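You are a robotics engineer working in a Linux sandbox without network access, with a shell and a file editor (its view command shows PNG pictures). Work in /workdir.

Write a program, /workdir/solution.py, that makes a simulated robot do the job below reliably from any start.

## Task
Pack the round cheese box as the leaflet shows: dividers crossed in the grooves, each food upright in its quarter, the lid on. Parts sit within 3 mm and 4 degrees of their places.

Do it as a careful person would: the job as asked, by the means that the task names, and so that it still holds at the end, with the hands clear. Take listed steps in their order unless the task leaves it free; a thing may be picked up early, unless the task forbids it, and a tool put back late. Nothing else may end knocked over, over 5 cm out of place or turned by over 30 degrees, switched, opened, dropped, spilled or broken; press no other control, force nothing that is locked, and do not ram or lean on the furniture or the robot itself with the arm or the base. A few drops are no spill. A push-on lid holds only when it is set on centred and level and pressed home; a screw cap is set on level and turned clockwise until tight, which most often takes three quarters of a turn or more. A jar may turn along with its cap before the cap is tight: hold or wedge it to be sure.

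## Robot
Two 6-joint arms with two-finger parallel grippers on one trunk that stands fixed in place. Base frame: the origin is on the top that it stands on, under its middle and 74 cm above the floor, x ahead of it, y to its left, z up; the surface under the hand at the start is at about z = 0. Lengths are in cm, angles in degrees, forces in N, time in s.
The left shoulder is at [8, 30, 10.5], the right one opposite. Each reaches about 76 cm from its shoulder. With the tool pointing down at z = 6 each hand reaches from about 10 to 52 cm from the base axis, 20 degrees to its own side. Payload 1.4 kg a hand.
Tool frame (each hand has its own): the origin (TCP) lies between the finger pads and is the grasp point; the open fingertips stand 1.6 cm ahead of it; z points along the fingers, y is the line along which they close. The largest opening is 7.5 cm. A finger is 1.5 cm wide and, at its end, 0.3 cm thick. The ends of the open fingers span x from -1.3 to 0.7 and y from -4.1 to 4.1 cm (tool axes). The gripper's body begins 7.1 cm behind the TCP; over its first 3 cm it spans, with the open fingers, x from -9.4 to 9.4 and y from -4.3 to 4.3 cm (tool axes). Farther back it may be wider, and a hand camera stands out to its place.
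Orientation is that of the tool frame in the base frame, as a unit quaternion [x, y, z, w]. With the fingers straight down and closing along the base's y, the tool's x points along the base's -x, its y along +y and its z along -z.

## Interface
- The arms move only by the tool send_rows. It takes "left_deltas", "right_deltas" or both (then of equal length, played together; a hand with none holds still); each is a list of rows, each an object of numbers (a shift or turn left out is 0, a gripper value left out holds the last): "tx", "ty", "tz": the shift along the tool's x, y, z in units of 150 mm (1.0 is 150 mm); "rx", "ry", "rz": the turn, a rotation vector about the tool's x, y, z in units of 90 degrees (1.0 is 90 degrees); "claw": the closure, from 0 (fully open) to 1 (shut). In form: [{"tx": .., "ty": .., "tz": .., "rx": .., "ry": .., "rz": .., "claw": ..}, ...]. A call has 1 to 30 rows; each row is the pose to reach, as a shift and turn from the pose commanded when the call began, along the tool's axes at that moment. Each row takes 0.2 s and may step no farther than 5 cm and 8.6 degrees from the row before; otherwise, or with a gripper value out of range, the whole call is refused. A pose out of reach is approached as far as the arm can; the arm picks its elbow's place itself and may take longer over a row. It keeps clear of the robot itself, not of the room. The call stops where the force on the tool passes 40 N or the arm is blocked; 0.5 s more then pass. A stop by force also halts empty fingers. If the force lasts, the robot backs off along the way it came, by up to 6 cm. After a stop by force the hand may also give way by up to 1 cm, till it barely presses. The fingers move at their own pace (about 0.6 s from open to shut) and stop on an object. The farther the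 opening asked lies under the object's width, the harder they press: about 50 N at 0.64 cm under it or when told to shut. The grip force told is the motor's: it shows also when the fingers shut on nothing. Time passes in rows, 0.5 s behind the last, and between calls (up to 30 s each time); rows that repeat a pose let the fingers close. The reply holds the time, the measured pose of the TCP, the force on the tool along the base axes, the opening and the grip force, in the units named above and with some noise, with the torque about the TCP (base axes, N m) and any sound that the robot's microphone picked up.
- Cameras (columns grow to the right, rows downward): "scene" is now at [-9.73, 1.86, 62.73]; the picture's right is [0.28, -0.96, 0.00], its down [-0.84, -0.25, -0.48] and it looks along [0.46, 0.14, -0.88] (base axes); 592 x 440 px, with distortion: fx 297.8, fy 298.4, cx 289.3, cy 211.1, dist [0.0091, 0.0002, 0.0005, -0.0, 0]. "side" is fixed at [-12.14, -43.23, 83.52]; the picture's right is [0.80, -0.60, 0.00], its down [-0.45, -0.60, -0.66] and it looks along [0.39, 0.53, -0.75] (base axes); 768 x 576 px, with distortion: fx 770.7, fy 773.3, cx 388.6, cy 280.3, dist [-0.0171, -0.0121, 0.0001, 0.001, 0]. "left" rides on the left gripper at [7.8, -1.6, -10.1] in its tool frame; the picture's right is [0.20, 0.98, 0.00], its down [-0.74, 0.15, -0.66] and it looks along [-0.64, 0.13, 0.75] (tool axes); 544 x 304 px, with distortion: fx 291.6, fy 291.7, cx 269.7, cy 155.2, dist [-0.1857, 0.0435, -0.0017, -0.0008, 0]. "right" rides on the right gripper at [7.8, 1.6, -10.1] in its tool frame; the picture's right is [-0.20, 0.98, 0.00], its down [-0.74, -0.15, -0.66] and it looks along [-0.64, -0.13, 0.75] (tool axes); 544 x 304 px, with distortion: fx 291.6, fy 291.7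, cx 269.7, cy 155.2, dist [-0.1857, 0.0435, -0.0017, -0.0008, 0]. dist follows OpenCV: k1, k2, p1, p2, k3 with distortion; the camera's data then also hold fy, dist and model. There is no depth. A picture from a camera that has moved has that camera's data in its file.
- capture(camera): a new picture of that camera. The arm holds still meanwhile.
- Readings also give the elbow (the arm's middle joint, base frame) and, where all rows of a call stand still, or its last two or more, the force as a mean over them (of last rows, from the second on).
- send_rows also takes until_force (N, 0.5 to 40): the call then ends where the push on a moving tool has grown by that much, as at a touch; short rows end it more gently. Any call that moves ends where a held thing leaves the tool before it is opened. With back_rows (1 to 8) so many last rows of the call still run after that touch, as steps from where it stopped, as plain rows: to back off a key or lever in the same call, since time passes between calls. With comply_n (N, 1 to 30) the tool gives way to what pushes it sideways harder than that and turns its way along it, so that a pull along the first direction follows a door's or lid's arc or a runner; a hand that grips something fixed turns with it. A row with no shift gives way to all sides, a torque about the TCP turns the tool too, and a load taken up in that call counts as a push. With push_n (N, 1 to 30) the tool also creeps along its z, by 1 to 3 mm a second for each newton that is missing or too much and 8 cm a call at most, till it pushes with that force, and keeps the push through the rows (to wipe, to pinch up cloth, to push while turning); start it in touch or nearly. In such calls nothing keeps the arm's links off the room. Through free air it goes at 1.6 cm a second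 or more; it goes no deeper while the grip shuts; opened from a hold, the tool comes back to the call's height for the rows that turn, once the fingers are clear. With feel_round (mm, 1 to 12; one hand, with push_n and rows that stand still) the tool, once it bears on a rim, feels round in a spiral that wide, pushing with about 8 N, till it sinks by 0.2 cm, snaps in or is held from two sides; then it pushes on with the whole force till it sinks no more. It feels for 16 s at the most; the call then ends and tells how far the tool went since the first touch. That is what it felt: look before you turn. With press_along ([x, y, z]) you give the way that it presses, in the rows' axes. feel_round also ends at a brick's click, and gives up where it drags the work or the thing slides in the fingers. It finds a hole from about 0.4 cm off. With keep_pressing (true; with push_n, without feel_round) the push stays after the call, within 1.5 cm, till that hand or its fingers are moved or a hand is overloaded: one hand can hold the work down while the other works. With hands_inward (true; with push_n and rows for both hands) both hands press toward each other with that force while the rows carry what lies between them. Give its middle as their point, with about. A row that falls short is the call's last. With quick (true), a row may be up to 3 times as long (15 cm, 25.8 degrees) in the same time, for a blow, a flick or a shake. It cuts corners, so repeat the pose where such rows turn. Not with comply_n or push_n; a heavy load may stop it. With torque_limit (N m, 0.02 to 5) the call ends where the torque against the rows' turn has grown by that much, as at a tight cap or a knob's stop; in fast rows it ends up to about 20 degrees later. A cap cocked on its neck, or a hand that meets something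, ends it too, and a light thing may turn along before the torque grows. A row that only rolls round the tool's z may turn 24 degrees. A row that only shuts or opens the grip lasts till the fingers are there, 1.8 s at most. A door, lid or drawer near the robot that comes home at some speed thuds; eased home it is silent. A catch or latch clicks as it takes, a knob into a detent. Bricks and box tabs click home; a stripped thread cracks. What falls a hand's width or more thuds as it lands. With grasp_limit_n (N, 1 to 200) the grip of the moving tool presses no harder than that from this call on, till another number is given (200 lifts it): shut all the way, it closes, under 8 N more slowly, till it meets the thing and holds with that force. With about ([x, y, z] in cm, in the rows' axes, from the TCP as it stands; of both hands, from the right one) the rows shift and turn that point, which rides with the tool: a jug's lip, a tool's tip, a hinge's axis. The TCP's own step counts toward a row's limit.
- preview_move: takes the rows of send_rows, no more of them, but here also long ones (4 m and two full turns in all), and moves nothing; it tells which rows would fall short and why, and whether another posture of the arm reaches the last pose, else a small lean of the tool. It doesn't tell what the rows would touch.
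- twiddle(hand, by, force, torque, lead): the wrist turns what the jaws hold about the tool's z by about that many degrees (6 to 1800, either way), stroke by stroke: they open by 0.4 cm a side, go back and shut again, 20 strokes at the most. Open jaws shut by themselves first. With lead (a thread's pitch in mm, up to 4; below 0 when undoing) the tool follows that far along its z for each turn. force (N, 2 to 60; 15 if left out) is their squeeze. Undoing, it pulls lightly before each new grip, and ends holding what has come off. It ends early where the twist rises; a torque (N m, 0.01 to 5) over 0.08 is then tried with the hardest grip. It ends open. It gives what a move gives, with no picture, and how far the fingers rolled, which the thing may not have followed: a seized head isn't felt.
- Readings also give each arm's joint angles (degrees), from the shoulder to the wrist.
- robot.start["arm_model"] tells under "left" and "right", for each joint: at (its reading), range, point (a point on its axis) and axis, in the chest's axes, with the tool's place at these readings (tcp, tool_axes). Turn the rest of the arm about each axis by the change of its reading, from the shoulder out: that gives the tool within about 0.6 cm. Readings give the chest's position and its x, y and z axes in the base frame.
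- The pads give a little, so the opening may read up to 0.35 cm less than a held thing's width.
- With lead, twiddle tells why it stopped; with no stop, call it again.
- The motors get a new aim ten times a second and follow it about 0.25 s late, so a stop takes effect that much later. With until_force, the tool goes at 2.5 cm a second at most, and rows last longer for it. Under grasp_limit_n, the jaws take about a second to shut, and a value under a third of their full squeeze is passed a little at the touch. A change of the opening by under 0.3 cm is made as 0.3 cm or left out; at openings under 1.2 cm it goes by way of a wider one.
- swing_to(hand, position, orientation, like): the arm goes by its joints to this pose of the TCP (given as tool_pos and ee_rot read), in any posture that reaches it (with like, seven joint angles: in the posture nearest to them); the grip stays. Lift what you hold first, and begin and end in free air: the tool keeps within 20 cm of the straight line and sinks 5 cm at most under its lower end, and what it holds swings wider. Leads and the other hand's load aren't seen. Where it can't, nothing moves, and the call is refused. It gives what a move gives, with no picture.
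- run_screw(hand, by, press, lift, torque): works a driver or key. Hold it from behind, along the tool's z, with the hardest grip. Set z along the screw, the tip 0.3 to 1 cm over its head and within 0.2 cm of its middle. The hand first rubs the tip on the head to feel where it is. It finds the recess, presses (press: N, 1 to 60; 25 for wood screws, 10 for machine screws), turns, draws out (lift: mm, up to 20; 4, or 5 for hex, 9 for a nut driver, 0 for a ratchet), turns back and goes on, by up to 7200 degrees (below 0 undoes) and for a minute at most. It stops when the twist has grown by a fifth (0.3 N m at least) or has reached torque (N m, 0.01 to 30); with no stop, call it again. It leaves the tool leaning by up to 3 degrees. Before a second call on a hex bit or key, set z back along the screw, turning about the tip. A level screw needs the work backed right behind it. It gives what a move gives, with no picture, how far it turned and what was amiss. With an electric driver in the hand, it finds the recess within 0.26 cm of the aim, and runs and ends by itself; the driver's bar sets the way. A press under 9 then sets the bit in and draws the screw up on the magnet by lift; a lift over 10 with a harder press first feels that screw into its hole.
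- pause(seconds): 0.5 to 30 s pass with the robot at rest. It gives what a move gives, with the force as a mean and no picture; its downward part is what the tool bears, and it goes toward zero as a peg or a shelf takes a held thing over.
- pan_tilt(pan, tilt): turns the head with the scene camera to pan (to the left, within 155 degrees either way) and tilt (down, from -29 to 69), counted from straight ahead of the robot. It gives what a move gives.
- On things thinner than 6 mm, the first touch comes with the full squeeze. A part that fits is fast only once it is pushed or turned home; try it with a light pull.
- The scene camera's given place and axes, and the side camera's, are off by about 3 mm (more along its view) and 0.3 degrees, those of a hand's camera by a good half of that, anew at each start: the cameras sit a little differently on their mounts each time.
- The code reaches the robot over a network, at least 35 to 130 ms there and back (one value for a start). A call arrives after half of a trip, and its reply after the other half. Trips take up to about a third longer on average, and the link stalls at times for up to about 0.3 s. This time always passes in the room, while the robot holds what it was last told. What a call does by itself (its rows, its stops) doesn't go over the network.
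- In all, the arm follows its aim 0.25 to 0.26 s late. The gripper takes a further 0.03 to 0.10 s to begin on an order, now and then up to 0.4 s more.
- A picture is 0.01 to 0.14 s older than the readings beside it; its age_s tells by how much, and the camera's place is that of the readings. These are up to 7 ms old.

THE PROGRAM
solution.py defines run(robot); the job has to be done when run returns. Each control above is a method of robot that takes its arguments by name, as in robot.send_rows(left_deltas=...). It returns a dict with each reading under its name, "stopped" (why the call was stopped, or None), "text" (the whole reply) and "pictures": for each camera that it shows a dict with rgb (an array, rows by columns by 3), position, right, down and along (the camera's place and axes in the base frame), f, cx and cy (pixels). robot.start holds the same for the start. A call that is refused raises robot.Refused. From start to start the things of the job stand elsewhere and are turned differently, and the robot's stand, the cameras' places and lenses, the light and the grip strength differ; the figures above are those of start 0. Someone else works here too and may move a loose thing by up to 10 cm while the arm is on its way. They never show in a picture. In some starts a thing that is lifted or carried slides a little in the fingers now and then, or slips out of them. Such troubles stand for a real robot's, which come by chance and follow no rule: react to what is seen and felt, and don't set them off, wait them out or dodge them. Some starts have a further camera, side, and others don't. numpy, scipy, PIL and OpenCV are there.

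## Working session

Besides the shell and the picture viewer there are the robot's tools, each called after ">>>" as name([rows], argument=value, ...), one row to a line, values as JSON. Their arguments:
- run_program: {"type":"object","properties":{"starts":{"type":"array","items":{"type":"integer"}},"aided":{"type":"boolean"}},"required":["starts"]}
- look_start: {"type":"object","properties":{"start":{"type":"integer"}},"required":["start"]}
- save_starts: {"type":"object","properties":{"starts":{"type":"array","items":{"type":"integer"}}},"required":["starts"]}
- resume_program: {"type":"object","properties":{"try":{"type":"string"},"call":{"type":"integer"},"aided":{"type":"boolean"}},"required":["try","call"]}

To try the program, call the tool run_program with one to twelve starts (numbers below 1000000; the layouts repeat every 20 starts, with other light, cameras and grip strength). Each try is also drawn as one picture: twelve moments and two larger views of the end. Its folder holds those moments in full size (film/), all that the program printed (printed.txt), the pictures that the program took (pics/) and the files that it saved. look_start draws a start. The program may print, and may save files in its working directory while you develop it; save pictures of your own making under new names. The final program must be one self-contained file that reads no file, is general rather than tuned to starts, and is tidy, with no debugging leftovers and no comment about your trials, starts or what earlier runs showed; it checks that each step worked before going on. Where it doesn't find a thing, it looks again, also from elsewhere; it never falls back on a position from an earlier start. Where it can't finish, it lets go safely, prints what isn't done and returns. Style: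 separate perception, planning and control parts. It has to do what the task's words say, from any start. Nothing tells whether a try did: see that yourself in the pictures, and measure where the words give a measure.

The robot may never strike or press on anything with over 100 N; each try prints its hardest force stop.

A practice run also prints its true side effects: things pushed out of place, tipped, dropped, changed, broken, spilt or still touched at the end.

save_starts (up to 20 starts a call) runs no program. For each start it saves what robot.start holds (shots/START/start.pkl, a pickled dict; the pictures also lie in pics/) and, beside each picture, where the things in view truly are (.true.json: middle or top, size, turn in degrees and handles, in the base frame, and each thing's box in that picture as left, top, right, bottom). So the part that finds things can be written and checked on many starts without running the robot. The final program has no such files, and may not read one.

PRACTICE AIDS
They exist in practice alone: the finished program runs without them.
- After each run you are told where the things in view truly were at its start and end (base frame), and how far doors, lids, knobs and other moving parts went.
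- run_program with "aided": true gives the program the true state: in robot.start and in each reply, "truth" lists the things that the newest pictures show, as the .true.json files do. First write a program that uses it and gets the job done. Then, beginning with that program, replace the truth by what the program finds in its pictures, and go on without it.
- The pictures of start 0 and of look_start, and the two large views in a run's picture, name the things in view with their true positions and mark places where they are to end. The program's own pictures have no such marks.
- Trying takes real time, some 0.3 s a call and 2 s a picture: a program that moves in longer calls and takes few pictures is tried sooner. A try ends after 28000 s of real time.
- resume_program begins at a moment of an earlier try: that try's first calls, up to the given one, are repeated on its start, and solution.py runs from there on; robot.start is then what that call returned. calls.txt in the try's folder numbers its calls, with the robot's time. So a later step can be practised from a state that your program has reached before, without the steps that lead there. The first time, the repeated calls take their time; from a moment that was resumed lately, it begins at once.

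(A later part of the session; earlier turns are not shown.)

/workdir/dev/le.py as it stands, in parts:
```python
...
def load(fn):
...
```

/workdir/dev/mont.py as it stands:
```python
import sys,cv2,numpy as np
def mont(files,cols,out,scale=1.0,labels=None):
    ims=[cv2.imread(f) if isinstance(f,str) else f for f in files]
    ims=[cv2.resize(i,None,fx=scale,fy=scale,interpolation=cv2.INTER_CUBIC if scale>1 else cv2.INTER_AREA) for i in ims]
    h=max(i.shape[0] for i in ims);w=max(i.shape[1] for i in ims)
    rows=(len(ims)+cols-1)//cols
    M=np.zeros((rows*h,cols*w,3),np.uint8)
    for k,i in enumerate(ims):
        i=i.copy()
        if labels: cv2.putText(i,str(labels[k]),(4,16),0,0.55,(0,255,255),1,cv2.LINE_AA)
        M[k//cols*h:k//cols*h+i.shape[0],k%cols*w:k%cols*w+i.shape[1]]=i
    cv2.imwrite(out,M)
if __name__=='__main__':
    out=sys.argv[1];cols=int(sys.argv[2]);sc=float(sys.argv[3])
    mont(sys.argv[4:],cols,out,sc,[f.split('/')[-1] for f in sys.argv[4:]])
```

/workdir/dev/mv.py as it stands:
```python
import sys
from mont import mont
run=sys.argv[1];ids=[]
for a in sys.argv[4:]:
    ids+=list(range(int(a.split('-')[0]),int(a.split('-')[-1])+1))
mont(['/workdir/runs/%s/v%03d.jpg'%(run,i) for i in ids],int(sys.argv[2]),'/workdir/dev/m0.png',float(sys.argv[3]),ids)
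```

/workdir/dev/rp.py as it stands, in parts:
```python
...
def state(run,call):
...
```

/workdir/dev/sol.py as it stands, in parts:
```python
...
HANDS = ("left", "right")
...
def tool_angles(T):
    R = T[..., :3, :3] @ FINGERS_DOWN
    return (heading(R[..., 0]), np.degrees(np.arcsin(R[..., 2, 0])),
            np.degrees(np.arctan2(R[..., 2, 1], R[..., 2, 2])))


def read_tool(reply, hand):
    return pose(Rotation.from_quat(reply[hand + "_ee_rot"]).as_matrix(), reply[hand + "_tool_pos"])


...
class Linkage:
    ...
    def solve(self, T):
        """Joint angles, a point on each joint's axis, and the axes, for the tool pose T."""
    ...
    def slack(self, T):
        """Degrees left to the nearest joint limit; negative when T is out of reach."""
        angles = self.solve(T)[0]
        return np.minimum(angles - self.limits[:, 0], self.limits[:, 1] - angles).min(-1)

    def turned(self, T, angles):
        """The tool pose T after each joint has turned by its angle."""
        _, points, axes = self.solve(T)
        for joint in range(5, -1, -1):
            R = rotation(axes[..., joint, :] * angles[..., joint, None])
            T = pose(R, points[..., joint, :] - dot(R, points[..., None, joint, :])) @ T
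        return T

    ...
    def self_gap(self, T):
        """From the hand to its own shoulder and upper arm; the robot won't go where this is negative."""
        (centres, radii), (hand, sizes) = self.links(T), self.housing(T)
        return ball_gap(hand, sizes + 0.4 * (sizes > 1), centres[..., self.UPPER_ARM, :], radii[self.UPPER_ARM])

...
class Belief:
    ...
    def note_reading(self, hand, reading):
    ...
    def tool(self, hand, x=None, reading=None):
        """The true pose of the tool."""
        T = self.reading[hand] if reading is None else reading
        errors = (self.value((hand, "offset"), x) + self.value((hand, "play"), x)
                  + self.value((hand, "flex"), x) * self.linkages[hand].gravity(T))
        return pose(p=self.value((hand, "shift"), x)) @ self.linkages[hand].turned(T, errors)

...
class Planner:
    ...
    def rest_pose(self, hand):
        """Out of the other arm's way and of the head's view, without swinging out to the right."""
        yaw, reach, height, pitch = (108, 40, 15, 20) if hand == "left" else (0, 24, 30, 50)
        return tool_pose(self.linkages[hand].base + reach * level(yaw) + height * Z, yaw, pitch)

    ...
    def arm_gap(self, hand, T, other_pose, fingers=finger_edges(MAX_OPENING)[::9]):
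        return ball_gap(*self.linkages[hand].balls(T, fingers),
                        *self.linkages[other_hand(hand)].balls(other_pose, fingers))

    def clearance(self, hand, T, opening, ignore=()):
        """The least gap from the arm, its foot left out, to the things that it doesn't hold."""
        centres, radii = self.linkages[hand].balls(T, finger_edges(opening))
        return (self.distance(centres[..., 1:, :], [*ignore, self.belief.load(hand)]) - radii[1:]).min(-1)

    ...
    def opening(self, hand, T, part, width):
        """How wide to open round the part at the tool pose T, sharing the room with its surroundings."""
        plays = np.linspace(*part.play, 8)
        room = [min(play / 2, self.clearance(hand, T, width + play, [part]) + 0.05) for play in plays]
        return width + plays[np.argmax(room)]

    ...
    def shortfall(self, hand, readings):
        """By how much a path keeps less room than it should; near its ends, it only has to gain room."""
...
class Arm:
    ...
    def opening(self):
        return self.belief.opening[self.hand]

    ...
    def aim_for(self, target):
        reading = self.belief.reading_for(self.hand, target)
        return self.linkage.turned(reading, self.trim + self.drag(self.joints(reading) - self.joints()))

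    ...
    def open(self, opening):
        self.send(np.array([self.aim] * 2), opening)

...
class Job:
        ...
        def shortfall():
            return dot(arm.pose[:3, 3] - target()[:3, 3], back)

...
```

```bash
cd /workdir; awk '/MISPLACED/{f=1} f' runs/038_start162/dev.txt | grep -v "obs box ok\|PIC" | head -75 | cut -c1-200
```

```text
    MISPLACED cheddar
    > set_food cheddar [-0.29 -0.22 0.00]y-82.5 p0.0 r180.0
     > slide [29.71 13.08 4.77]y10.6 p29.6 r0.0 1.0
      #103 t233 l 9 rows   rd [30.18 12.52 4.61]y8.1 p29.8 r0.7 F [0 -1 1] w 4.28 6.9  
     > settle [29.79 13.20 4.36]y10.3 p29.6 r0.0 0.06
      > slide [29.79 13.20 4.36]y10.3 p29.6 r0.0 1.0
       #105 t235 l 2 rows   rd [30.15 12.46 4.22]y7.7 p29.6 r0.3 F [-1 -0 -1] w 4.28 6.8  
      > slide [29.79 13.20 4.36]y10.3 p29.6 r0.0 1.0
       #106 t236 l 2 rows   rd [30.19 12.48 4.18]y7.7 p29.8 r0.3 F [1 -1 -0] w 4.28 6.6  
      > slide [29.79 13.20 4.36]y10.3 p29.6 r0.0 1.0
       #107 t237 l 2 rows   rd [30.19 12.49 4.18]y7.7 p29.8 r0.3 F [0 -2 1] w 4.28 7.2  
      > slide [29.79 13.20 4.36]y10.3 p29.6 r0.0 1.0
       #108 t238 l 2 rows   rd [30.19 12.49 4.18]y7.7 p29.8 r0.3 F [-1 -2 -1] w 4.28 7.0  
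      > slide [29.79 13.20 4.36]y10.3 p29.6 r0.0 1.0
       #109 t239 l 2 rows   rd [30.20 12.49 4.19]y7.7 p29.8 r0.3 F [-1 -1 -3] w 4.28 7.2  
       settled [-0.03 -0.05 -0.03] [-0.0 -0.0 -0.0]
     > stand cheddar box 0.5
      > let_go cheddar box
       > open 6.1
        #110 t240 l 2 rows  0.18666666666666676 rd [30.34 12.40 4.30]y8.0 p30.0 r-0.2 F [0 -2 -1] w 5.84 0.0  
       > slide [29.90 13.06 8.71]y10.6 p29.8 r-0.6
        #111 t242 l 6 rows   rd [30.16 12.53 8.27]y7.8 p29.0 r0.2 F [-1 -1 -4] w 5.84 0.0  
       obs box FAIL n228 q0.25 c0.56 off [-0.03 0.01 -0.03] [-0.1 -0.0 0.3] est [27.43 16.16 2.79] tilt0.0 yaw-87.2 TRUE [27.6 16.4 6.8] yaw-87.0
       obs box FAIL n188 q0.25 c0.82 off [2.19 -1.77 -0.01] [-0.0 -0.0 -4.6] est [27.43 16.16 2.79] tilt0.0 yaw-87.2 TRUE [27.6 16.4 6.8] yaw-87.0
       obs A FAIL n52 q0.43 c0.54 off [-0.02 -0.04 -0.02] [-0.1 0.0 -0.0] est [-0.04 0.03 2.69] tilt0.2 yaw-0.0 err [-0.04 0.03 -4.01] tilt1
       obs B FAIL n54 q0.23 c0.81 off [-0.01 -0.01 -0.00] [-0.0 0.0 -0.0] est [0.00 0.00 2.69] tilt0.2 yaw89.9 err [0.00 0.00 -4.01] tilt178
       obs lid FAIL n125 q0.16 c0.16 off [-0.00 -0.03 -0.03] [-0.1 -0.0 0.0] est [-24.62 1.86 2.41] tilt0.1 err [-0.59 -0.31 0.01] tilt0
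       obs cheddar FAIL n27 q0.51 c0.09 off [-1.32 0.32 -0.04] [0.0 0.1 -0.0] est [3.00 3.02 2.35] tilt0.0 err [-0.05 0.06 -3.95] tilt1
       obs cheddar FAIL n20 q0.55 c0.13 off [-4.94 1.15 -0.03] [0.0 0.0 -0.0] est [3.00 3.02 2.35] tilt0.0 err [-0.05 0.06 -3.95] tilt1
  PACKED cheddar [0.34 0.00 0.00] est [3.00 3.02 2.35] tilt0.0 err [-0.05 0.06 -3.95] tilt1
  > inspect
   > travel [25.70 14.33 12.19]y37.1 p5.0 r0.0
    #113 t247 l 11 rows  0.0 rd [26.17 13.85 11.95]y34.6 p5.1 r-0.7 F [-2 1 -3] w 5.96 0.0  
     obs box FAIL n261 q0.26 c0.69 off [-1.10 1.44 0.10] [0.3 0.1 0.7] est [27.43 16.16 2.79] tilt0.0 yaw-87.2 TRUE [22.2 16.0 11.2] yaw-61.0
     obs box FAIL n290 q0.22 c0.70 off [-1.53 2.68 0.02] [0.1 0.0 -2.8] est [27.43 16.16 2.79] tilt0.0 yaw-87.2 TRUE [22.2 16.0 11.2] yaw-61.0
     obs A FAIL n87 q0.28 c0.71 off [0.00 -0.05 -0.01] [-0.1 -0.0 -0.0] est [-0.04 0.03 2.69] tilt0.2 yaw-0.0 err [0.07 0.13 -8.41] tilt23
     obs B FAIL n89 q0.32 c0.54 off [-0.07 0.04 -0.01] [0.0 0.1 -0.2] est [0.00 0.00 2.69] tilt0.2 yaw89.9 err [0.01 0.21 -8.51] tilt156
     obs lid FAIL n150 q0.33 c0.58 off [-0.01 -0.03 -0.03] [-0.1 -0.0 0.0] est [-24.62 1.86 2.41] tilt0.1 err [-0.46 -5.72 0.00] tilt0
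     obs cheddar FAIL n32 q0.50 c0.07 off [0.27 0.77 0.04] [-0.0 -0.0 0.0] est [3.00 3.02 2.35] tilt0.0 err [2.83 -2.48 -6.45] tilt23
     obs cheddar ok n38 q0.62 c0.37 off [3.39 6.60 0.15] [-0.0 -0.1 0.0] est [-3.98 5.53 2.36] tilt0.0 err [-4.15 0.04 -6.45] tilt23
   SETBACK the box is not where it was expected
> work
 > withdraw
 > survey
  > travel [-6.36 68.05 15.00]y108.0 p20.0 r0.0
   #115 t253 l 22 rows   rd [32.45 51.86 14.41]y73.3 p11.2 r-4.9 F [-1 -2 -7] w 6.0 0.0  
   #116 t258 l 21 rows   rd [-6.17 67.94 14.56]y105.3 p20.2 r-0.3 F [2 -2 -4] w 6.04 0.1  
    obs box FAIL n414 q0.13 c0.63 off [0.00 -0.02 0.01] [0.0 0.0 -0.1] est [27.42 16.16 2.79] tilt0.0 yaw-87.2 TRUE [-8.8 64.9 12.3] yaw10.0
    obs box FAIL n425 q0.13 c0.63 off [-0.03 -0.15 -0.03] [-0.0 0.0 -1.1] est [27.42 16.16 2.79] tilt0.0 yaw-87.2 TRUE [-8.8 64.9 12.3] yaw10.0
    DISCOVER box False False
  > travel [15.36 43.27 13.77]y60.0 p25.0 r0.0
   #118 t264 l 19 rows  0.0 rd [15.96 43.51 13.99]y57.1 p26.6 r0.5 F [0 3 -0] w 6.08 0.1  
    obs box out of view
    DISCOVER box False False
    obs box FAIL n425 q0.12 c0.63 off [-0.04 -0.15 -0.01] [0.0 0.0 -1.3] est [27.42 16.16 2.79] tilt0.0 yaw-87.2 TRUE [11.9 44.0 12.0] yaw-38.0
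    DISCOVER box False False
  > travel [21.70 34.15 13.77]y20.0 p25.0 r0.0
   #121 t270 l 11 rows  0.0 rd [22.31 33.78 13.66]y16.8 p25.3 r0.4 F [0 1 -0] w 6.08 0.0  
    obs box out of view
    DISCOVER box False False
    obs box FAIL n425 q0.12 c0.64 off [-0.06 -0.14 -0.02] [-0.0 0.0 -1.3] est [27.42 16.16 2.79] tilt0.0 yaw-87.2 TRUE [19.5 37.0 11.7] yaw-78.0
    DISCOVER box False False
  > travel [20.69 23.09 13.77]y-20.0 p25.0 r0.0
   #124 t275 l 11 rows  0.0 rd [21.07 22.75 13.66]y-22.9 p24.6 r0.5 F [2 -0 -0] w 6.08 0.0  
    obs box FAIL n315 q0.24 c0.55 off [0.71 -0.67 -0.05] [-0.2 -0.1 2.5] est [27.42 16.16 2.79] tilt0.0 yaw-87.2 TRUE [20.9 27.2 11.7] yaw-118.0
    DISCOVER box False False
    obs box FAIL n346 q0.14 c0.59 off [-0.01 -0.20 -0.04] [-0.0 0.0 -0.9] est [27.42 16.16 2.79] tilt0.0 yaw-87.2 TRUE [20.9 27.2 11.6] yaw-118.0
    DISCOVER box False False
  > travel [14.06 15.92 13.77]y-55.0 p25.0 r0.0
   #127 t281 l 10 rows  0.0 rd [14.40 15.52 13.69]y-58.1 p25.5 r0.7 F [0 1 -1] w 6.12 0.0  
    obs box FAIL n361 q0.16 c0.36 off [-0.12 0.07 0.01] [0.0 -0.0 -1.0] est [27.42 16.16 2.79] tilt0.0 yaw-87.2 TRUE [16.8 19.4 11.6] yaw-153.0
    DISCOVER box False False
    obs box FAIL n155 q0.13 c0.61 off [-0.09 -0.52 -0.05] [0.0 0.0 -0.1] est [27.42 16.16 2.79] tilt0.0 yaw-87.2 TRUE [16.8 19.4 11.5] yaw-153.0
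    DISCOVER box False False
  > travel [-6.36 68.05 15.00]y108.0 p20.0 r0.0
```

```bash
cd /workdir/dev; export OMP_NUM_THREADS=1; grep -n "> witness B" -A4 ../runs/038_start166/dev.txt | cut -c1-200; cat > t1.py <<'E'
from sol import *
import rp
job,o=rp.state('038_start166',84)
B=job.belief;P=job.planner
for h in HANDS: B.note_reading(h,read_tool(o,h));B.opening[h]=o[h+'_grip_width']
hand='left';L=P.linkages[hand];arm=job.arms[hand]
print('left',B.tool(hand)[:3,3].round(1),np.round(tool_angles(B.tool(hand))),L.solve(B.reading[hand])[0].round(),'right',B.tool('right')[:3,3].round(1))
start=arm.aim;end=arm.aim_for(P.rest_pose(hand));turns=L.solve(end)[0]-L.solve(start)[0];s=np.linspace(0,1,31)
R=L.turned(start,np.outer(s,turns));T=B.tool(hand,reading=R)
np.set_printoptions(linewidth=220,precision=1,suppress=True)
print('clear',P.clearance(hand,T,7.5));print('arm',P.arm_gap(hand,T,B.tool('right')));print('slack',L.slack(R));print('self',L.self_gap(R));print(T[::3,:3,3].T, turns)
print(P.shortfall(hand,R))
E
python t1.py; python mv.py 038_start166 2 0.8 29 30 32 35
```

```text
204:   > witness B
205-    > travel [14.04 21.16 18.38]y-39.0 p40.0 r0.0
206-     ROUTE short 0.70 cpu 1.2
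207-     #70 t156 l 27 rows  0.0 rd [19.75 37.51 23.04]y31.8 p31.4 r1.5 F [-1 2 0] w 7.5 0.1  
208-     #71 t162 l 27 rows  0.0 rd [13.36 20.24 18.44]y-37.6 p41.0 r-2.5 F [1 0 1] w 7.5 0.0  
left [13.9 21.5 17.9] [-39.  40.   0.] [-69. -57. 111.  88.  18. -24.] right [26.8  9.9  8.6]
clear [6. 6. 6. 6. 6. 6. 6. 6. 6. 6. 6. 6. 6. 6. 6. 6. 6. 6. 6. 6. 6. 6. 6. 6. 6. 6. 6. 6. 6. 6. 6.]
arm [ 2.9  2.3  1.3 -0.2 -1.3 -1.6 -1.3  0.4  1.4  2.3  3.7  5.3  5.9  6.7  8.   9.6 11.5 12.9 12.6 12.4 12.4 12.6 12.9 13.4 13.4 13.4 13.4 13.4 13.4 13.4 13.4]
slack [14.  14.4 14.8 15.2 15.6 16.  16.4 16.7 17.1 17.5 17.9 18.3 18.7 19.1 19.5 19.9 20.3 20.7 21.1 21.5 21.9 22.3 22.7 23.1 23.5 23.9 24.3 24.7 23.3 17.4 11.5]
self [ 2.   2.6  3.1  3.7  4.3  4.9  5.5  6.   6.5  6.9  7.4  7.9  8.3  8.8  9.3  9.8 10.3 10.8 11.3 11.6 12.  12.4 12.7 13.1 13.5 13.9 14.3 14.6 14.9 15.1 15.4]
[[13.9 17.2 21.  24.8 27.7 28.9 27.6 23.3 15.8  5.6 -6.5]
 [21.4 22.1 24.  27.5 32.9 39.9 48.  56.1 63.  67.4 68.2]
 [17.9 19.5 20.7 21.6 22.  22.1 21.6 20.7 19.2 17.3 14.9]] [177.9  77.8 -51.2 -11.9 -19.5  24.7]
4.613944270494222
```

```bash
cd /workdir; cat > dev/brief.sh <<'E'
#!/bin/bash
# brief.sh RUN FROMPATTERN [lines]: the main events after a pattern
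awk "/$2/{f=1} f" /workdir/runs/$1/dev.txt | grep -E "SABOT|MISPL|SETBACK|PACKED|ADOPT|LOCATE|> (take|open|close|pass_on|set_aside|set_food|place_food|shove)|rows .*(0\.[0-9]+|grasp).* rd|obs box FAIL|settled" | cut -c1-${4:-190} | head -${3:-50}
E
chmod +x dev/brief.sh; dev/brief.sh 038_start161 SABOTAGE 60
```

```text
    SABOTAGE cheddar [34.78 6.65 8.40] [0.73 -0.54 0.41]
    > open 5.2
     #105 t240 r 2 rows  0.30666666666666664 rd [36.02 5.04 10.62]y6.6 p-19.9 r48.4 F [-2 -1 0] w 5.17 0.1  
    SETBACK the held thing left the tool (sabotage)
    LOCATE cheddar [34.02 7.93 5.76][-0.57 0.04 0.82] 1.65
    ADOPT cheddar [33.83 8.09 5.58][-0.60 0.03 0.80] est [2.36 2.39 5.58] tilt37.1 err [-0.33 -1.41 2.88] tilt91
      #111 t259 l 23 rows  0.0 rd [33.67 48.77 16.77]y0.1 p13.0 r2.4 F [2 2 2] w 7.49 0.1  
      #112 t264 l 22 rows  0.0 rd [33.49 16.22 16.26]y-91.4 p15.6 r0.4 F [0 1 -2] w 7.49 0.0  
      #114 t271 l 27 rows  0.0 rd [29.30 5.76 14.80]y16.9 p23.0 r4.6 F [0 0 2] w 7.49 0.1  
      #116 t274 l 8 rows  0.0 rd [27.75 8.29 17.09]y-7.2 p16.3 r4.9 F [-0 -3 1] w 7.49 0.1  
      #118 t278 l 13 rows  0.0 rd [30.38 13.32 17.64]y-56.7 p8.4 r3.5 F [1 -1 1] w 7.49 0.0  
       LOCATE cheddar [35.33 8.06 2.46][0.03 0.02 1.00] 1.46
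       ADOPT cheddar [35.42 8.11 1.85][-0.00 -0.00 1.00] est [2.55 3.99 1.86] tilt0.0 err [-0.14 0.20 -0.84] tilt91
      #120 t289 l 11 rows  0.0 rd [32.43 9.35 8.56]y-20.5 p19.2 r5.4 F [-1 3 -1] w 7.49 0.1  
    > take cheddar left [-0.95 0.00 3.90]y0.0 p20.0 r0.0  5.0989340718215255
      #122 t297 l 16 rows  0.0 rd [36.15 9.26 8.95]y-81.1 p15.9 r1.8 F [-6 2 -2] w 7.49 0.0  
      #124 t300 l 5 rows  0.33999999999999997 rd [36.31 8.69 6.06]y-80.9 p16.2 r2.2 F [-1 -1 1] w 5.09 0.0  
       settled [0.02 0.03 0.02] [-0.0 -0.1 -0.0]
       settled [-0.06 -0.04 0.09] [-0.2 -0.1 -0.0]
     > close 4.5 6
      #130 t309 l 7 rows {'grasp_limit_n': 6} 1.0 rd [36.07 8.58 3.69]y-81.0 p15.8 r1.5 F [-1 1 0] w 3.65 6.9  
     > open 4.95
      #132 t311 l 2 rows  0.33999999999999997 rd [36.06 8.57 3.69]y-81.0 p15.8 r1.5 F [-1 0 -0] w 4.94 0.2  
     SETBACK the fingers did not get hold of the cheddar
    LOCATE cheddar [35.90 7.98 3.33][0.84 0.20 0.50] 1.65
    ADOPT cheddar [35.57 8.15 3.13][0.84 0.18 0.51] est [2.47 4.07 3.14] tilt59.3 err [-0.21 0.27 0.44] tilt91
      #138 t332 l 25 rows  0.0 rd [36.05 52.76 12.34]y-9.3 p8.7 r2.9 F [-2 -3 -3] w 7.49 0.0  
      #139 t338 l 24 rows  0.0 rd [37.17 13.61 12.49]y-109.5 p11.0 r-1.7 F [-0 0 -2] w 7.49 0.1  
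      #141 t345 l 29 rows  0.0 rd [32.18 6.84 13.41]y9.3 p12.3 r3.9 F [2 -1 1] w 7.49 0.0  
      #143 t347 l 6 rows  0.0 rd [29.99 8.19 15.28]y-5.8 p10.1 r4.9 F [2 -2 2] w 7.49 0.1  
      #145 t352 l 15 rows  0.0 rd [32.77 13.76 15.16]y-64.9 p8.2 r2.8 F [0 -1 -0] w 7.49 0.1  
       LOCATE cheddar [35.47 7.96 2.42][0.08 0.00 1.00] 1.47
       ADOPT cheddar [35.54 7.71 1.85][-0.00 -0.00 1.00] est [2.92 4.00 1.86] tilt0.0 err [0.23 0.20 -0.84] tilt91
      #147 t363 l 12 rows  0.0 rd [33.01 8.96 9.37]y-20.9 p14.6 r5.2 F [2 -2 1] w 7.49 0.0  
    > take cheddar left [-1.08 0.00 3.85]y0.0 p25.0 r0.0  5.096399891414379
      #149 t371 l 17 rows  0.0 rd [36.29 8.92 8.81]y-87.2 p21.1 r1.8 F [1 -2 0] w 7.49 0.0  
      #151 t373 l 4 rows  0.33999999999999997 rd [36.33 9.04 5.86]y-87.0 p20.9 r1.6 F [1 -2 0] w 5.7 0.0  
       settled [-0.04 0.03 -0.04] [0.2 -0.0 0.1]
       settled [-0.05 0.01 0.14] [-0.1 0.0 0.0]
     > close 4.5 6
      #154 t378 l 7 rows {'grasp_limit_n': 6} 1.0 rd [36.34 9.04 3.64]y-87.1 p21.1 r1.6 F [-1 -0 1] w 3.65 6.8  
     > open 4.95
      #156 t381 l 2 rows  0.33999999999999997 rd [36.34 9.03 3.64]y-87.1 p21.1 r1.6 F [0 -0 0] w 4.94 0.1  
     SETBACK the fingers did not get hold of the cheddar
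    LOCATE cheddar [33.05 7.39 6.58][-0.08 -0.00 1.00] 1.65
    ADOPT cheddar [33.20 7.70 6.71][-0.05 0.02 1.00] est [2.60 1.70 6.72] tilt3.1 err [-0.32 -2.26 4.02] tilt91
      #162 t402 l 23 rows  0.0 rd [31.23 52.40 18.02]y3.0 p14.6 r1.0 F [1 3 1] w 7.49 0.0  
      #163 t407 l 23 rows  0.0 rd [32.88 17.11 16.59]y-92.5 p20.9 r0.2 F [1 0 1] w 7.49 0.0  
      #165 t413 l 23 rows  0.0 rd [26.32 7.28 17.72]y-3.9 p21.9 r5.0 F [-1 2 -1] w 7.49 0.0  
      #167 t415 l 6 rows  0.0 rd [26.27 8.21 17.61]y-8.2 p21.3 r4.9 F [1 -2 2] w 7.49 0.1  
      #169 t420 l 16 rows  0.0 rd [31.59 12.39 16.74]y-68.0 p7.7 r2.9 F [-2 0 -2] w 7.49 0.1  
       LOCATE cheddar [35.63 7.77 2.44][-0.01 -0.02 1.00] 1.49
       ADOPT cheddar [35.76 7.80 1.85][0.00 0.00 1.00] est [2.81 4.26 1.86] tilt0.0 err [-0.10 0.29 -0.84] tilt91
      #171 t430 l 13 rows  0.0 rd [32.75 9.24 9.06]y-20.5 p19.7 r5.1 F [1 -1 0] w 7.49 0.1  
    > take cheddar left [-1.08 0.00 3.85]y0.0 p25.0 r0.0  5.092801178504922
      #173 t438 l 16 rows  0.0 rd [36.58 9.02 8.92]y-82.2 p21.2 r2.0 F [-3 1 -1] w 7.49 0.0  
      #175 t441 l 5 rows  0.2961904761904762 rd [36.62 8.80 5.82]y-81.5 p20.7 r2.0 F [-5 3 -2] w 5.36 0.0  
       settled [-0.02 -0.04 -0.10] [0.0 0.1 -0.0]
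       settled [-0.08 -0.03 0.19] [-0.1 -0.2 -0.0]
     > close 4.5 6
```

```bash
cd /workdir; dev/brief.sh 038_start160 SABOTAGE 22;  echo; dev/brief.sh 038_start169 MISPL 8; echo;  dev/brief.sh 038_start163 SABOTAGE 40
```

```text
    SABOTAGE cheddar [32.92 13.59 8.58] [-0.07 0.85 0.53]
    > open 5.2
     #96 t209 l 2 rows  0.30666666666666664 rd [33.43 14.94 9.32]y15.2 p30.0 r-67.8 F [0 1 1] w 5.18 0.1  
    SETBACK the held thing left the tool (sabotage)
    LOCATE cheddar [33.18 11.80 5.37][0.60 -0.79 0.08] 1.63
    ADOPT cheddar [33.00 11.64 5.18][0.59 -0.80 0.05] est [5.15 2.42 5.16] tilt87.0 err [0.33 -1.15 2.77] tilt0
      #103 t231 l 21 rows  0.0 rd [31.22 50.06 17.48]y13.4 p14.6 r-1.6 F [3 4 3] w 7.51 0.1  
      #104 t236 l 21 rows  0.0 rd [30.19 18.22 16.47]y-74.0 p15.1 r-3.2 F [1 -0 0] w 7.51 0.0  
      #106 t241 l 22 rows  0.0 rd [25.58 8.87 15.75]y14.5 p17.5 r1.5 F [1 -0 2] w 7.51 0.1  
      #108 t244 l 6 rows  0.0 rd [25.93 11.17 16.50]y-0.0 p12.4 r0.3 F [0 -1 1] w 7.51 0.1  
      #110 t248 l 15 rows  0.0 rd [29.25 17.01 16.83]y-59.0 p9.8 r-2.8 F [1 -1 1] w 7.51 0.1  
       LOCATE cheddar [33.76 12.29 2.52][-0.04 0.05 1.00] 1.57
       ADOPT cheddar [34.03 12.03 1.85][0.00 0.00 1.00] est [5.15 3.78 1.84] tilt0.1 err [0.36 0.17 -0.55] tilt0
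      #112 t259 l 13 rows  0.0 rd [29.99 12.93 8.72]y-13.1 p17.3 r-0.8 F [1 -1 1] w 7.51 0.0  
    > take cheddar left [0.12 0.00 3.98]y0.0 p10.0 r0.0  5.097069402878601
      #114 t267 l 19 rows  0.0 rd [34.41 12.54 8.99]y63.3 p8.2 r2.8 F [-2 1 -0] w 7.51 0.1  
      #116 t271 l 5 rows  0.25238095238095226 rd [33.79 13.08 6.08]y63.3 p8.3 r2.6 F [-0 -2 -1] w 5.59 0.0  
       settled [0.02 0.05 -0.00] [0.1 -0.1 -0.0]
       settled [-0.00 -0.06 -0.06] [0.2 -0.1 0.1]
     > close 4.5 6
      #119 t280 l 7 rows {'grasp_limit_n': 6} 1.0 rd [33.88 12.92 3.80]y63.1 p8.2 r2.1 F [1 -1 3] w 4.59 8.9  
     obs box FAIL n201 q0.30 c0.44 off [-0.09 0.14 0.02] [0.2 0.1 0.0] est [28.29 14.88 2.80] tilt0.1 yaw-62.8 TRUE [27.8 13.9 10.3] yaw-58.0

    MISPLACED cheddar
    > set_food cheddar [-0.23 0.40 0.00]y-75.0 p0.0 r180.0
       settled [-0.05 -0.02 -0.04] [-0.1 0.0 0.0]
       > open 5.771428571428571
        #109 t212 r 2 rows  0.2304761904761905 rd [33.91 8.24 4.50]y2.2 p28.1 r3.8 F [0 1 1] w 5.33 0.1  
       obs box FAIL n200 q0.26 c0.61 off [0.15 -0.63 0.06] [0.1 0.1 1.2] est [32.16 12.01 2.79] tilt0.2 yaw-99.2 TRUE [31.6 11.7 6.4] yaw-99.0
       obs box FAIL n199 q0.30 c0.61 off [-3.63 -0.24 0.01] [0.0 0.0 -0.8] est [32.16 12.01 2.79] tilt0.2 yaw-99.2 TRUE [31.6 11.7 6.4] yaw-99.0
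  PACKED cheddar [0.42 0.00 0.00] est [3.05 3.62 2.35] tilt0.0 err [-0.01 0.00 -3.66] tilt2

    SABOTAGE goat [29.03 13.78 8.20] [-0.79 0.26 0.55]
    > open 4.9
     #203 t406 r 2 rows  0.34666666666666657 rd [26.95 13.41 9.83]y96.8 p6.2 r-57.4 F [0 -2 -0] w 4.93 0.0  
    SETBACK the held thing left the tool (sabotage)
    LOCATE goat [29.12 14.04 3.58][0.12 0.99 0.02] 1.63
    ADOPT goat [28.74 14.43 3.71][0.02 0.99 0.12] est [-4.23 -3.04 3.71] tilt83.2 err [-0.42 -0.26 1.21] tilt91
      #210 t427 l 24 rows  0.0 rd [31.36 51.89 14.88]y-4.6 p12.0 r0.7 F [4 4 2] w 7.49 0.0  
      #211 t433 l 24 rows  0.0 rd [28.61 19.31 13.34]y-106.5 p12.4 r-2.6 F [1 -0 -1] w 7.49 0.0  
      #213 t437 l 16 rows  0.0 rd [23.34 17.85 15.19]y-35.8 p0.6 r-4.9 F [0 1 -0] w 7.49 0.1  
      #214 t441 l 15 rows  0.0 rd [24.75 12.86 14.01]y22.7 p1.8 r0.4 F [0 1 -1] w 7.49 0.1  
      #216 t444 l 8 rows  0.0 rd [21.76 14.45 15.56]y-2.6 p6.7 r-0.3 F [2 0 0] w 7.49 0.1  
      #218 t448 l 15 rows  0.0 rd [24.17 20.08 15.31]y-61.9 p11.3 r-2.6 F [-2 2 -2] w 7.49 0.0  
       LOCATE goat [28.95 14.08 2.32][0.04 -0.04 1.00] 1.47
       ADOPT goat False False
     SETBACK the goat cheese is not where it seemed to be
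    LOCATE goat [26.02 13.01 6.54][0.05 0.02 1.00] 1.61
    ADOPT goat [26.26 12.96 6.52][0.17 0.05 0.98] est [-2.54 -5.39 6.52] tilt9.8 err [1.26 -2.60 4.02] tilt91
      #224 t473 l 22 rows  0.0 rd [32.84 46.50 17.12]y5.2 p15.0 r-1.4 F [5 3 3] w 7.49 0.0  
      #225 t478 l 21 rows  0.0 rd [24.04 18.67 15.84]y-82.4 p15.8 r-2.9 F [1 1 2] w 7.49 0.0  
      #227 t483 l 20 rows  0.0 rd [20.02 13.19 15.72]y-3.5 p11.6 r0.8 F [-0 0 -1] w 7.49 0.1  
      #229 t485 l 6 rows  0.0 rd [16.47 14.01 16.16]y-8.1 p21.7 r1.4 F [1 -2 2] w 7.49 0.0  
      #231 t490 l 16 rows  0.0 rd [23.21 17.76 16.27]y-67.3 p10.8 r-3.0 F [-2 1 -1] w 7.49 0.0  
       LOCATE goat [29.28 14.04 2.30][-0.02 -0.05 1.00] 1.47
       ADOPT goat [29.47 14.03 1.79][0.00 0.00 1.00] est [-3.85 -2.24 1.80] tilt0.1 err [-0.04 0.54 -0.70] tilt91
      #233 t502 l 14 rows  0.0 rd [24.84 15.34 8.53]y-17.1 p17.8 r-0.7 F [-1 2 -0] w 7.49 0.0  
    > take goat right [-0.68 0.00 3.33]y0.0 p25.0 r0.0  5.619209021101136
      #237 t519 r 16 rows  0.0 rd [38.49 -8.67 25.03]y48.3 p35.5 r-4.3 F [-0 -1 0] w 7.49 0.0  
      #238 t522 r 15 rows  0.0 rd [29.52 13.55 9.68]y84.1 p25.9 r-1.7 F [0 -1 1] w 7.49 0.2  
      #240 t525 r 5 rows  0.33619047619047615 rd [28.54 14.01 6.30]y83.5 p25.1 r-1.2 F [4 5 1] w 5.0 0.3  
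       settled [0.17 0.05 0.07] [0.1 -0.3 -0.2]
       settled [0.10 0.06 0.12] [0.1 0.1 -0.2]
     > close 4.2 5
      #254 t545 r 7 rows {'grasp_limit_n': 5} 1.0 rd [28.41 14.29 3.87]y84.3 p25.1 r-1.2 F [-0 -1 -0] w 3.94 9.1  
     obs box FAIL n155 q0.08 c0.33 off [-0.04 -0.09 -0.00] [-0.1 0.1 0.0] est [31.43 10.04 2.79] tilt0.1 yaw-94.1 TRUE [29.4 10.3 2.8] yaw-98.0
   > pass_on goat
    > take goat left [0.79 0.00 1.65]y180.0 p-80.0 r180.0  7
      #260 t564 l 21 rows  0.0 rd [37.10 49.72 15.46]y92.0 p-1.5 r-26.5 F [-3 -2 -2] w 7.49 0.0  
      #261 t569 l 21 rows  0.0 rd [36.94 8.19 20.56]y74.4 p-35.1 r-17.1 F [2 0 1] w 7.49 0.0  
       obs box FAIL n194 q0.18 c0.65 off [-0.13 -0.02 -0.08] [-0.0 0.2 0.0] est [31.43 10.04 2.79] tilt0.1 yaw-94.1 TRUE [29.4 10.3 2.8] yaw-98.0
      #263 t572 l 5 rows  0.22666666666666657 rd [37.46 6.38 18.28]y73.8 p-34.8 r-17.4 F [-0 0 1] w 5.89 0.0  
```

```bash
cd /workdir/dev; awk '/SABOTAGE/{f=1} f' ../runs/038_start161/dev.txt | grep PIC | head -8 | tr '\n' ';'; echo; awk '/SABOTAGE/{f=1} f' ../runs/038_start163/dev.txt | grep PIC | head -8| tr '\n' ';'; cat mv.py; cat hb.py | head -40; cat lb.py
```

```text
  PIC 41 scene #109;     PIC 42 scene #110;     PIC 43 left #113;     PIC 44 left #115;     PIC 45 left #117;     PIC 46 left #119;     PIC 47 left #121;     PIC 48 left #123;
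  PIC 75 scene #208;     PIC 76 scene #209;     PIC 77 left #212;     PIC 78 left #215;     PIC 79 left #217;     PIC 80 left #219;  PIC 81 scene #222;     PIC 82 scene #223;import sys
from mont import mont
run=sys.argv[1];ids=[]
for a in sys.argv[4:]:
    ids+=list(range(int(a.split('-')[0]),int(a.split('-')[-1])+1))
mont(['/workdir/runs/%s/v%03d.jpg'%(run,i) for i in ids],int(sys.argv[2]),'/workdir/dev/m0.png',float(sys.argv[3]),ids)
import le,glob,sol,numpy as np,time,sys
from sol import *
from multiprocessing import Pool
def take(fn):
    J,(v,),p,_,t=le.load(fn);B=J.belief;t0=time.process_time()
    try: J.check_room(v,B.middle(p))
    except Setback as e: return fn[8:-4],p.name,str(e)
    return time.process_time()-t0
def cal(fn):
    J,(v,),p,_,t=le.load(fn);B=J.belief;V=J.vision
    r=V.find_grooves(v,J.box,0 if J.calibrated else 45)
    seen={}
    ob=Vision.observe
    def o2(s,view,th,*a): seen[th.name[:3]+th.name[-1]]=r=ob(s,view,th,*a);return r
    Vision.observe=o2;J.read(v,J.box);Vision.observe=ob
    tb=[x for x in t if x['name']=='round cheese box'][0]
    return '%s %s %s yaw err %.1f roll %.1f ok %d fail %s'%(fn[12:-4],v.camera[0],r,heading(B.place(J.box)[:,0])-tb['yaw'],B.value((v.camera,'offset'),None)[5],sum(s is True for s in seen.values()),[k for k,s in seen.items() if s is False])
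P=Pool(2)
R=P.map(take,sorted(glob.glob('/tmp/hk/take*')))
print([r for r in R if not isinstance(r,float)],len(R),max(r for r in R if isinstance(r,float)))
print('\n'.join(P.map(cal,sorted(glob.glob('/tmp/hk/cal*')))))
"bench of locate: python lb.py a|b [filter]"
import le,glob,sol,numpy as np,sys,time,re
from multiprocessing import Pool
from sol import *
def episodes(kind):
    L=sorted(glob.glob(f'/workdir/runs/02[56]*/ep_*_{kind}.pkl'))
    old={'a':['018_start123_00','018_start125_00','018_start131_00','023_start151_00','024_start174_00','024_start174_02','024_start177_00','024_start179_00','024_start180_00'],
         'b':['018_start123_01','018_start125_01','018_start131_01','023_start151_01','024_start174_01','024_start174_03','024_start177_01','024_start179_01','024_start179_09','024_start179_21','024_start179_23','024_start179_25','024_start180_01']+['024_start179_%02d'%k for k in (3,5,7,11,13,15,17,19)]}[kind]
    return L+[f'/tmp/le/{o}.pkl' for o in old]
def short(fn): return re.sub(r'.*/(\d+)_start(\d+)(/ep)?_(\w+).pkl',r'\2_\4',fn)
def one(fn):
    J,vs,p,spots,t=le.load(fn);B,V=J.belief,J.vision;t0=time.process_time()
    if len(vs)>1:
        m=B.middle(p);spots=V.spots(p);spots=spots[np.linalg.norm((spots-m)[:,:2],axis=1)<6]
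    else: spots=V.spots(p)
    V.mistaken=[];T=V.locate(vs,p,spots);r=T is not None and V.adopt(vs[-1],p,T)
    T0=T;e=B.middle(p)-t['centre'];ti=tilt_of(B.place(p));tt=t['tilt']
    dt=abs(ti-tt) if p.name=='jar' else abs(min(ti,180-ti)-min(tt,180-tt))
    if 60<tt<120 and 60<ti<120: dt=max(dt,abs(wrap(heading(B.place(p)[:3,2])-t['yaw']-90,180)) if abs(tt-90)<3 else 0)
    ok=r and (np.linalg.norm(e)<2.5 if len(vs)==1 else np.linalg.norm(e)<1.2 and dt<11)
    T=B.place(p);sc=V.agreement(vs,p,T,np.eye(4)[None],.04)[0]
    return ok,'%-16s %-5s true %s yaw%4.0f tilt%3d  %s'%(short(fn),'' if ok else 'BAD',t['centre'],t['yaw'],tt,'err %s tilt %.0f axis %.0f'%(np.round(e,1),ti,heading(B.place(p)[:3,2])) if r else 'DENIED' if T0 is not None else 'NOT FOUND')+' score %.2f %.1fs'%(sc,time.process_time()-t0)
if __name__=='__main__':
    L=[f for f in episodes(sys.argv[1]) if len(sys.argv)<3 or sys.argv[2]=='all' or re.search(sys.argv[2],short(f))]
    R=Pool(2).map(one,L,1)
    for ok,s in R:
        if not ok or len(sys.argv)>2: print(s)
    print(sum(r[0] for r in R),'of',len(R))
```

```bash
cd /workdir/dev; python - <<'E'
import cv2,numpy as np
def crop(run,i):
    im=cv2.imread(f'/workdir/runs/{run}/v{i:03d}.jpg');return im[20:300,268:548]
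rows=[np.hstack([crop('038_start161',i) for i in (43,44,45,46,47)]),np.hstack([crop('038_start163',i) for i in (77,78,79,80,87)])]
cv2.imwrite('m0.png',np.vstack(rows))
E
cat le.py
```

```text
"dump every Vision.locate call of runs as an episode: python le.py RUN..."
import pickle,sys,copy,os,numpy as np,sol
class Stop(BaseException): pass
TN={'cheddar':'waxed cheddar truckle','crackers':'cracker stack','goat cheese':'herb goat cheese','jar':'fig chutney jar','lid':'round box lid'}
def dump(run):
    log=pickle.load(open(f'/workdir/runs/{run}/log.pkl','rb'))
    src=open(f'/workdir/runs/{run}/solution.py').read();code=src.split('# ---------------- dev harness')[0]
    ns={'_L':lambda *a:0,'_sn':lambda t:t.name,'_v':lambda *a:'','_Dev':type('D',(),{'log':log})};exec(code,ns)
    if "open('log.pkl','wb'))" in src: exec(src.split("open('log.pkl','wb'))")[1],ns)
    class R:
        start=log[0][2];i=0
        class Refused(Exception): pass
        def __getattr__(s,n):
            if n.startswith('__'): raise AttributeError
            def g(**k):
                if R.i+1>=len(log): raise Stop
                R.i+=1
                if log[R.i][0]!=n: print('diverged',R.i);raise Stop
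                return log[R.i][2]
            return g
    ns['print']=lambda *a:0
    V=ns['Vision'];f=V.locate;v0=V.view;cnt=[0]
    def view(s,c,p):
        v=v0(s,c,p);v.rgb=p['rgb'];return v
    V.view=view
    def g(s,views,part,spots,*a):
        truth=None
        for n,k,o in log[R.i::-1]:
            for x in o.get('truth') or []:
                if truth is None and (x['name']==TN.get(part.name)): truth=x
        J,vs,p=copy.deepcopy((job,views,part))
        for o in [J,J.belief,J.vision,J.planner,J.box,J.leaflet,*J.parts,*J.arms.values(),*J.belief.linkages.values(),*J.belief.trays,*getattr(J.belief,'racks',[]),*vs]:
            o.__class__=getattr(sol,type(o).__name__)
            if hasattr(o,'robot'): o.robot=None
        for k in ('_rnd','_todo','_cnt'): vars(J).pop(k,0)
        for v in vs: v.light=v.tone=v.burnt=None
        pickle.dump((J,vs,p,spots,truth),open(f'/tmp/le/{run}_{cnt[0]:02d}.pkl','wb'));cnt[0]+=1
        return f(s,views,part,spots,*a)
    V.locate=g
    job=ns['_Dev'].job=ns['Job'](R())
    try: job.run()
    except (Stop,Exception) as e: print(run,repr(e)[:80])
    print(run,cnt[0])
def load(fn):
    J,vs,p,spots,truth=pickle.load(open(fn,'rb'))
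    for old,new in zip(J.parts,sol.leaflet_steps()): vars(old).update(vars(new))
    for v in vs:
        w=sol.View(v.camera,dict(rgb=v.rgb,f=v.focal[0],fy=v.focal[1],cx=v.centre[0],cy=v.centre[1],dist=v.distortion,position=[0,0,0],right=[1,0,0],down=[0,1,0],along=[0,0,1]))
        for k,a in vars(w).items():
            if vars(v).get(k) is None: setattr(v,k,a)
    if not hasattr(J.belief,'lost_along'):
        if not hasattr(J.belief,'lost_at'): J.belief.lost_at={p:J.belief.middle(p)}
        J.belief.lost_along={k:v[None] for k,v in J.belief.lost_at.items()};J.belief.seen_at={}
    J.vision.tried={}
    return J,vs,p,spots,truth
if __name__=='__main__':
    for r in sys.argv[1:]: dump(r)
```

View /workdir/dev/m0.png

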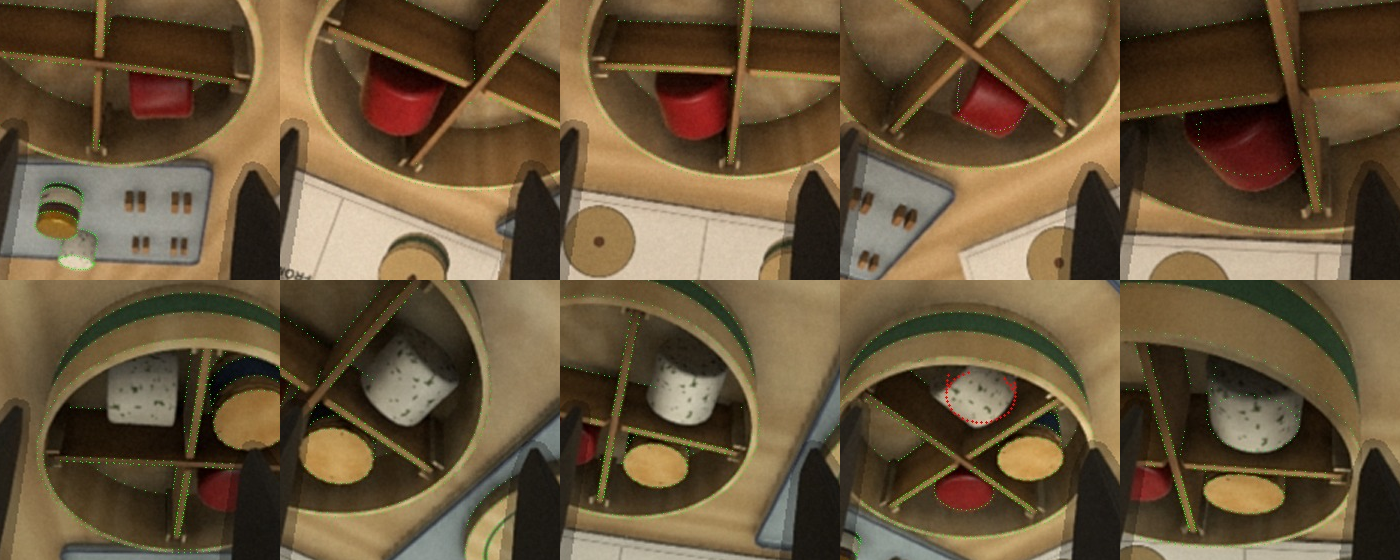

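```bash
cd /workdir/dev; export OMP_NUM_THREADS=1; mkdir -p /tmp/le; (timeout 500 python le.py 038_start160 038_start161 038_start163 > /tmp/o1 2>&1 &); timeout 500 python le.py 038_start164 038_start165 027_start178; sleep 45; cat /tmp/o1; ls /tmp/le | grep -c 038
```

```text
109
```

```bash
cd /workdir/dev; ls /tmp/le | sed 's/_[0-9]*.pkl//' | uniq -c | tr '\n' ' '; pgrep -fa le.py; python - <<'E'
import pickle,glob,sol
for f in sorted(glob.glob('/tmp/le/038*')):
    J,vs,p,spots,t=pickle.load(open(f,'rb'))
    if len(vs)>1: print(f[8:],p.name,len(vs),t['centre'],t['yaw'],t['tilt'])
E
```

```text
      2 018_start123       2 018_start125       2 018_start131       8 020_start108      25 021_start111       2 023_start151       6 024_start174       2 024_start177      26 024_start179       2 024_start180       2 033_start234       5 038_start160      21 038_start161      17 038_start164      66 038_start165 038_start160_01.pkl cheddar 5 [33.7, 12.0, 2.4] -80.0 0
038_start161_01.pkl cheddar 5 [35.5, 7.8, 2.7] -72.0 91
038_start161_03.pkl cheddar 5 [35.5, 7.8, 2.7] -78.0 91
038_start161_05.pkl cheddar 5 [35.7, 7.6, 2.7] -85.0 91
038_start161_11.pkl cheddar 5 [36.5, 7.4, 2.7] -78.0 91
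038_start161_12.pkl cheddar 5 [36.5, 7.4, 2.7] -78.0 91
038_start161_13.pkl cheddar 5 [36.5, 7.4, 2.7] -78.0 91
038_start161_14.pkl cheddar 5 [36.5, 7.4, 2.7] -78.0 91
038_start161_15.pkl cheddar 5 [36.5, 7.4, 2.7] -78.0 91
038_start161_17.pkl cheddar 5 [36.5, 7.6, 2.7] -81.0 91
038_start161_18.pkl cheddar 5 [36.5, 7.6, 2.7] -81.0 91
038_start161_20.pkl cheddar 5 [36.5, 7.6, 2.7] -81.0 91
038_start164_01.pkl cheddar 5 [29.7, 11.6, 2.4] -66.0 0
038_start164_02.pkl cheddar 5 [29.7, 11.6, 2.4] -66.0 0
038_start164_04.pkl cheddar 5 [28.7, 13.4, 2.4] -80.0 0
038_start164_06.pkl cheddar 5 [28.7, 13.7, 2.4] -80.0 0
038_start164_08.pkl cheddar 5 [27.7, 15.6, 2.4] -106.0 0
038_start164_10.pkl cheddar 5 [28.0, 16.5, 2.4] -111.0 0
038_start164_12.pkl cheddar 5 [28.7, 17.5, 2.4] -117.0 0
038_start164_14.pkl cheddar 5 [29.4, 18.1, 2.4] -118.0 0
038_start164_15.pkl cheddar 5 [29.4, 18.1, 2.4] -118.0 0
038_start164_16.pkl cheddar 5 [29.4, 18.1, 2.4] -118.0 0
038_start165_01.pkl cheddar 5 [34.8, 4.1, 2.7] -97.0 91
038_start165_03.pkl cheddar 5 [35.1, 5.5, 2.7] -94.0 91
038_start165_05.pkl cheddar 5 [35.1, 5.5, 2.7] -94.0 91
038_start165_07.pkl cheddar 5 [35.1, 5.5, 2.7] -94.0 91
038_start165_09.pkl cheddar 5 [35.3, 6.8, 2.7] -105.0 91
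```

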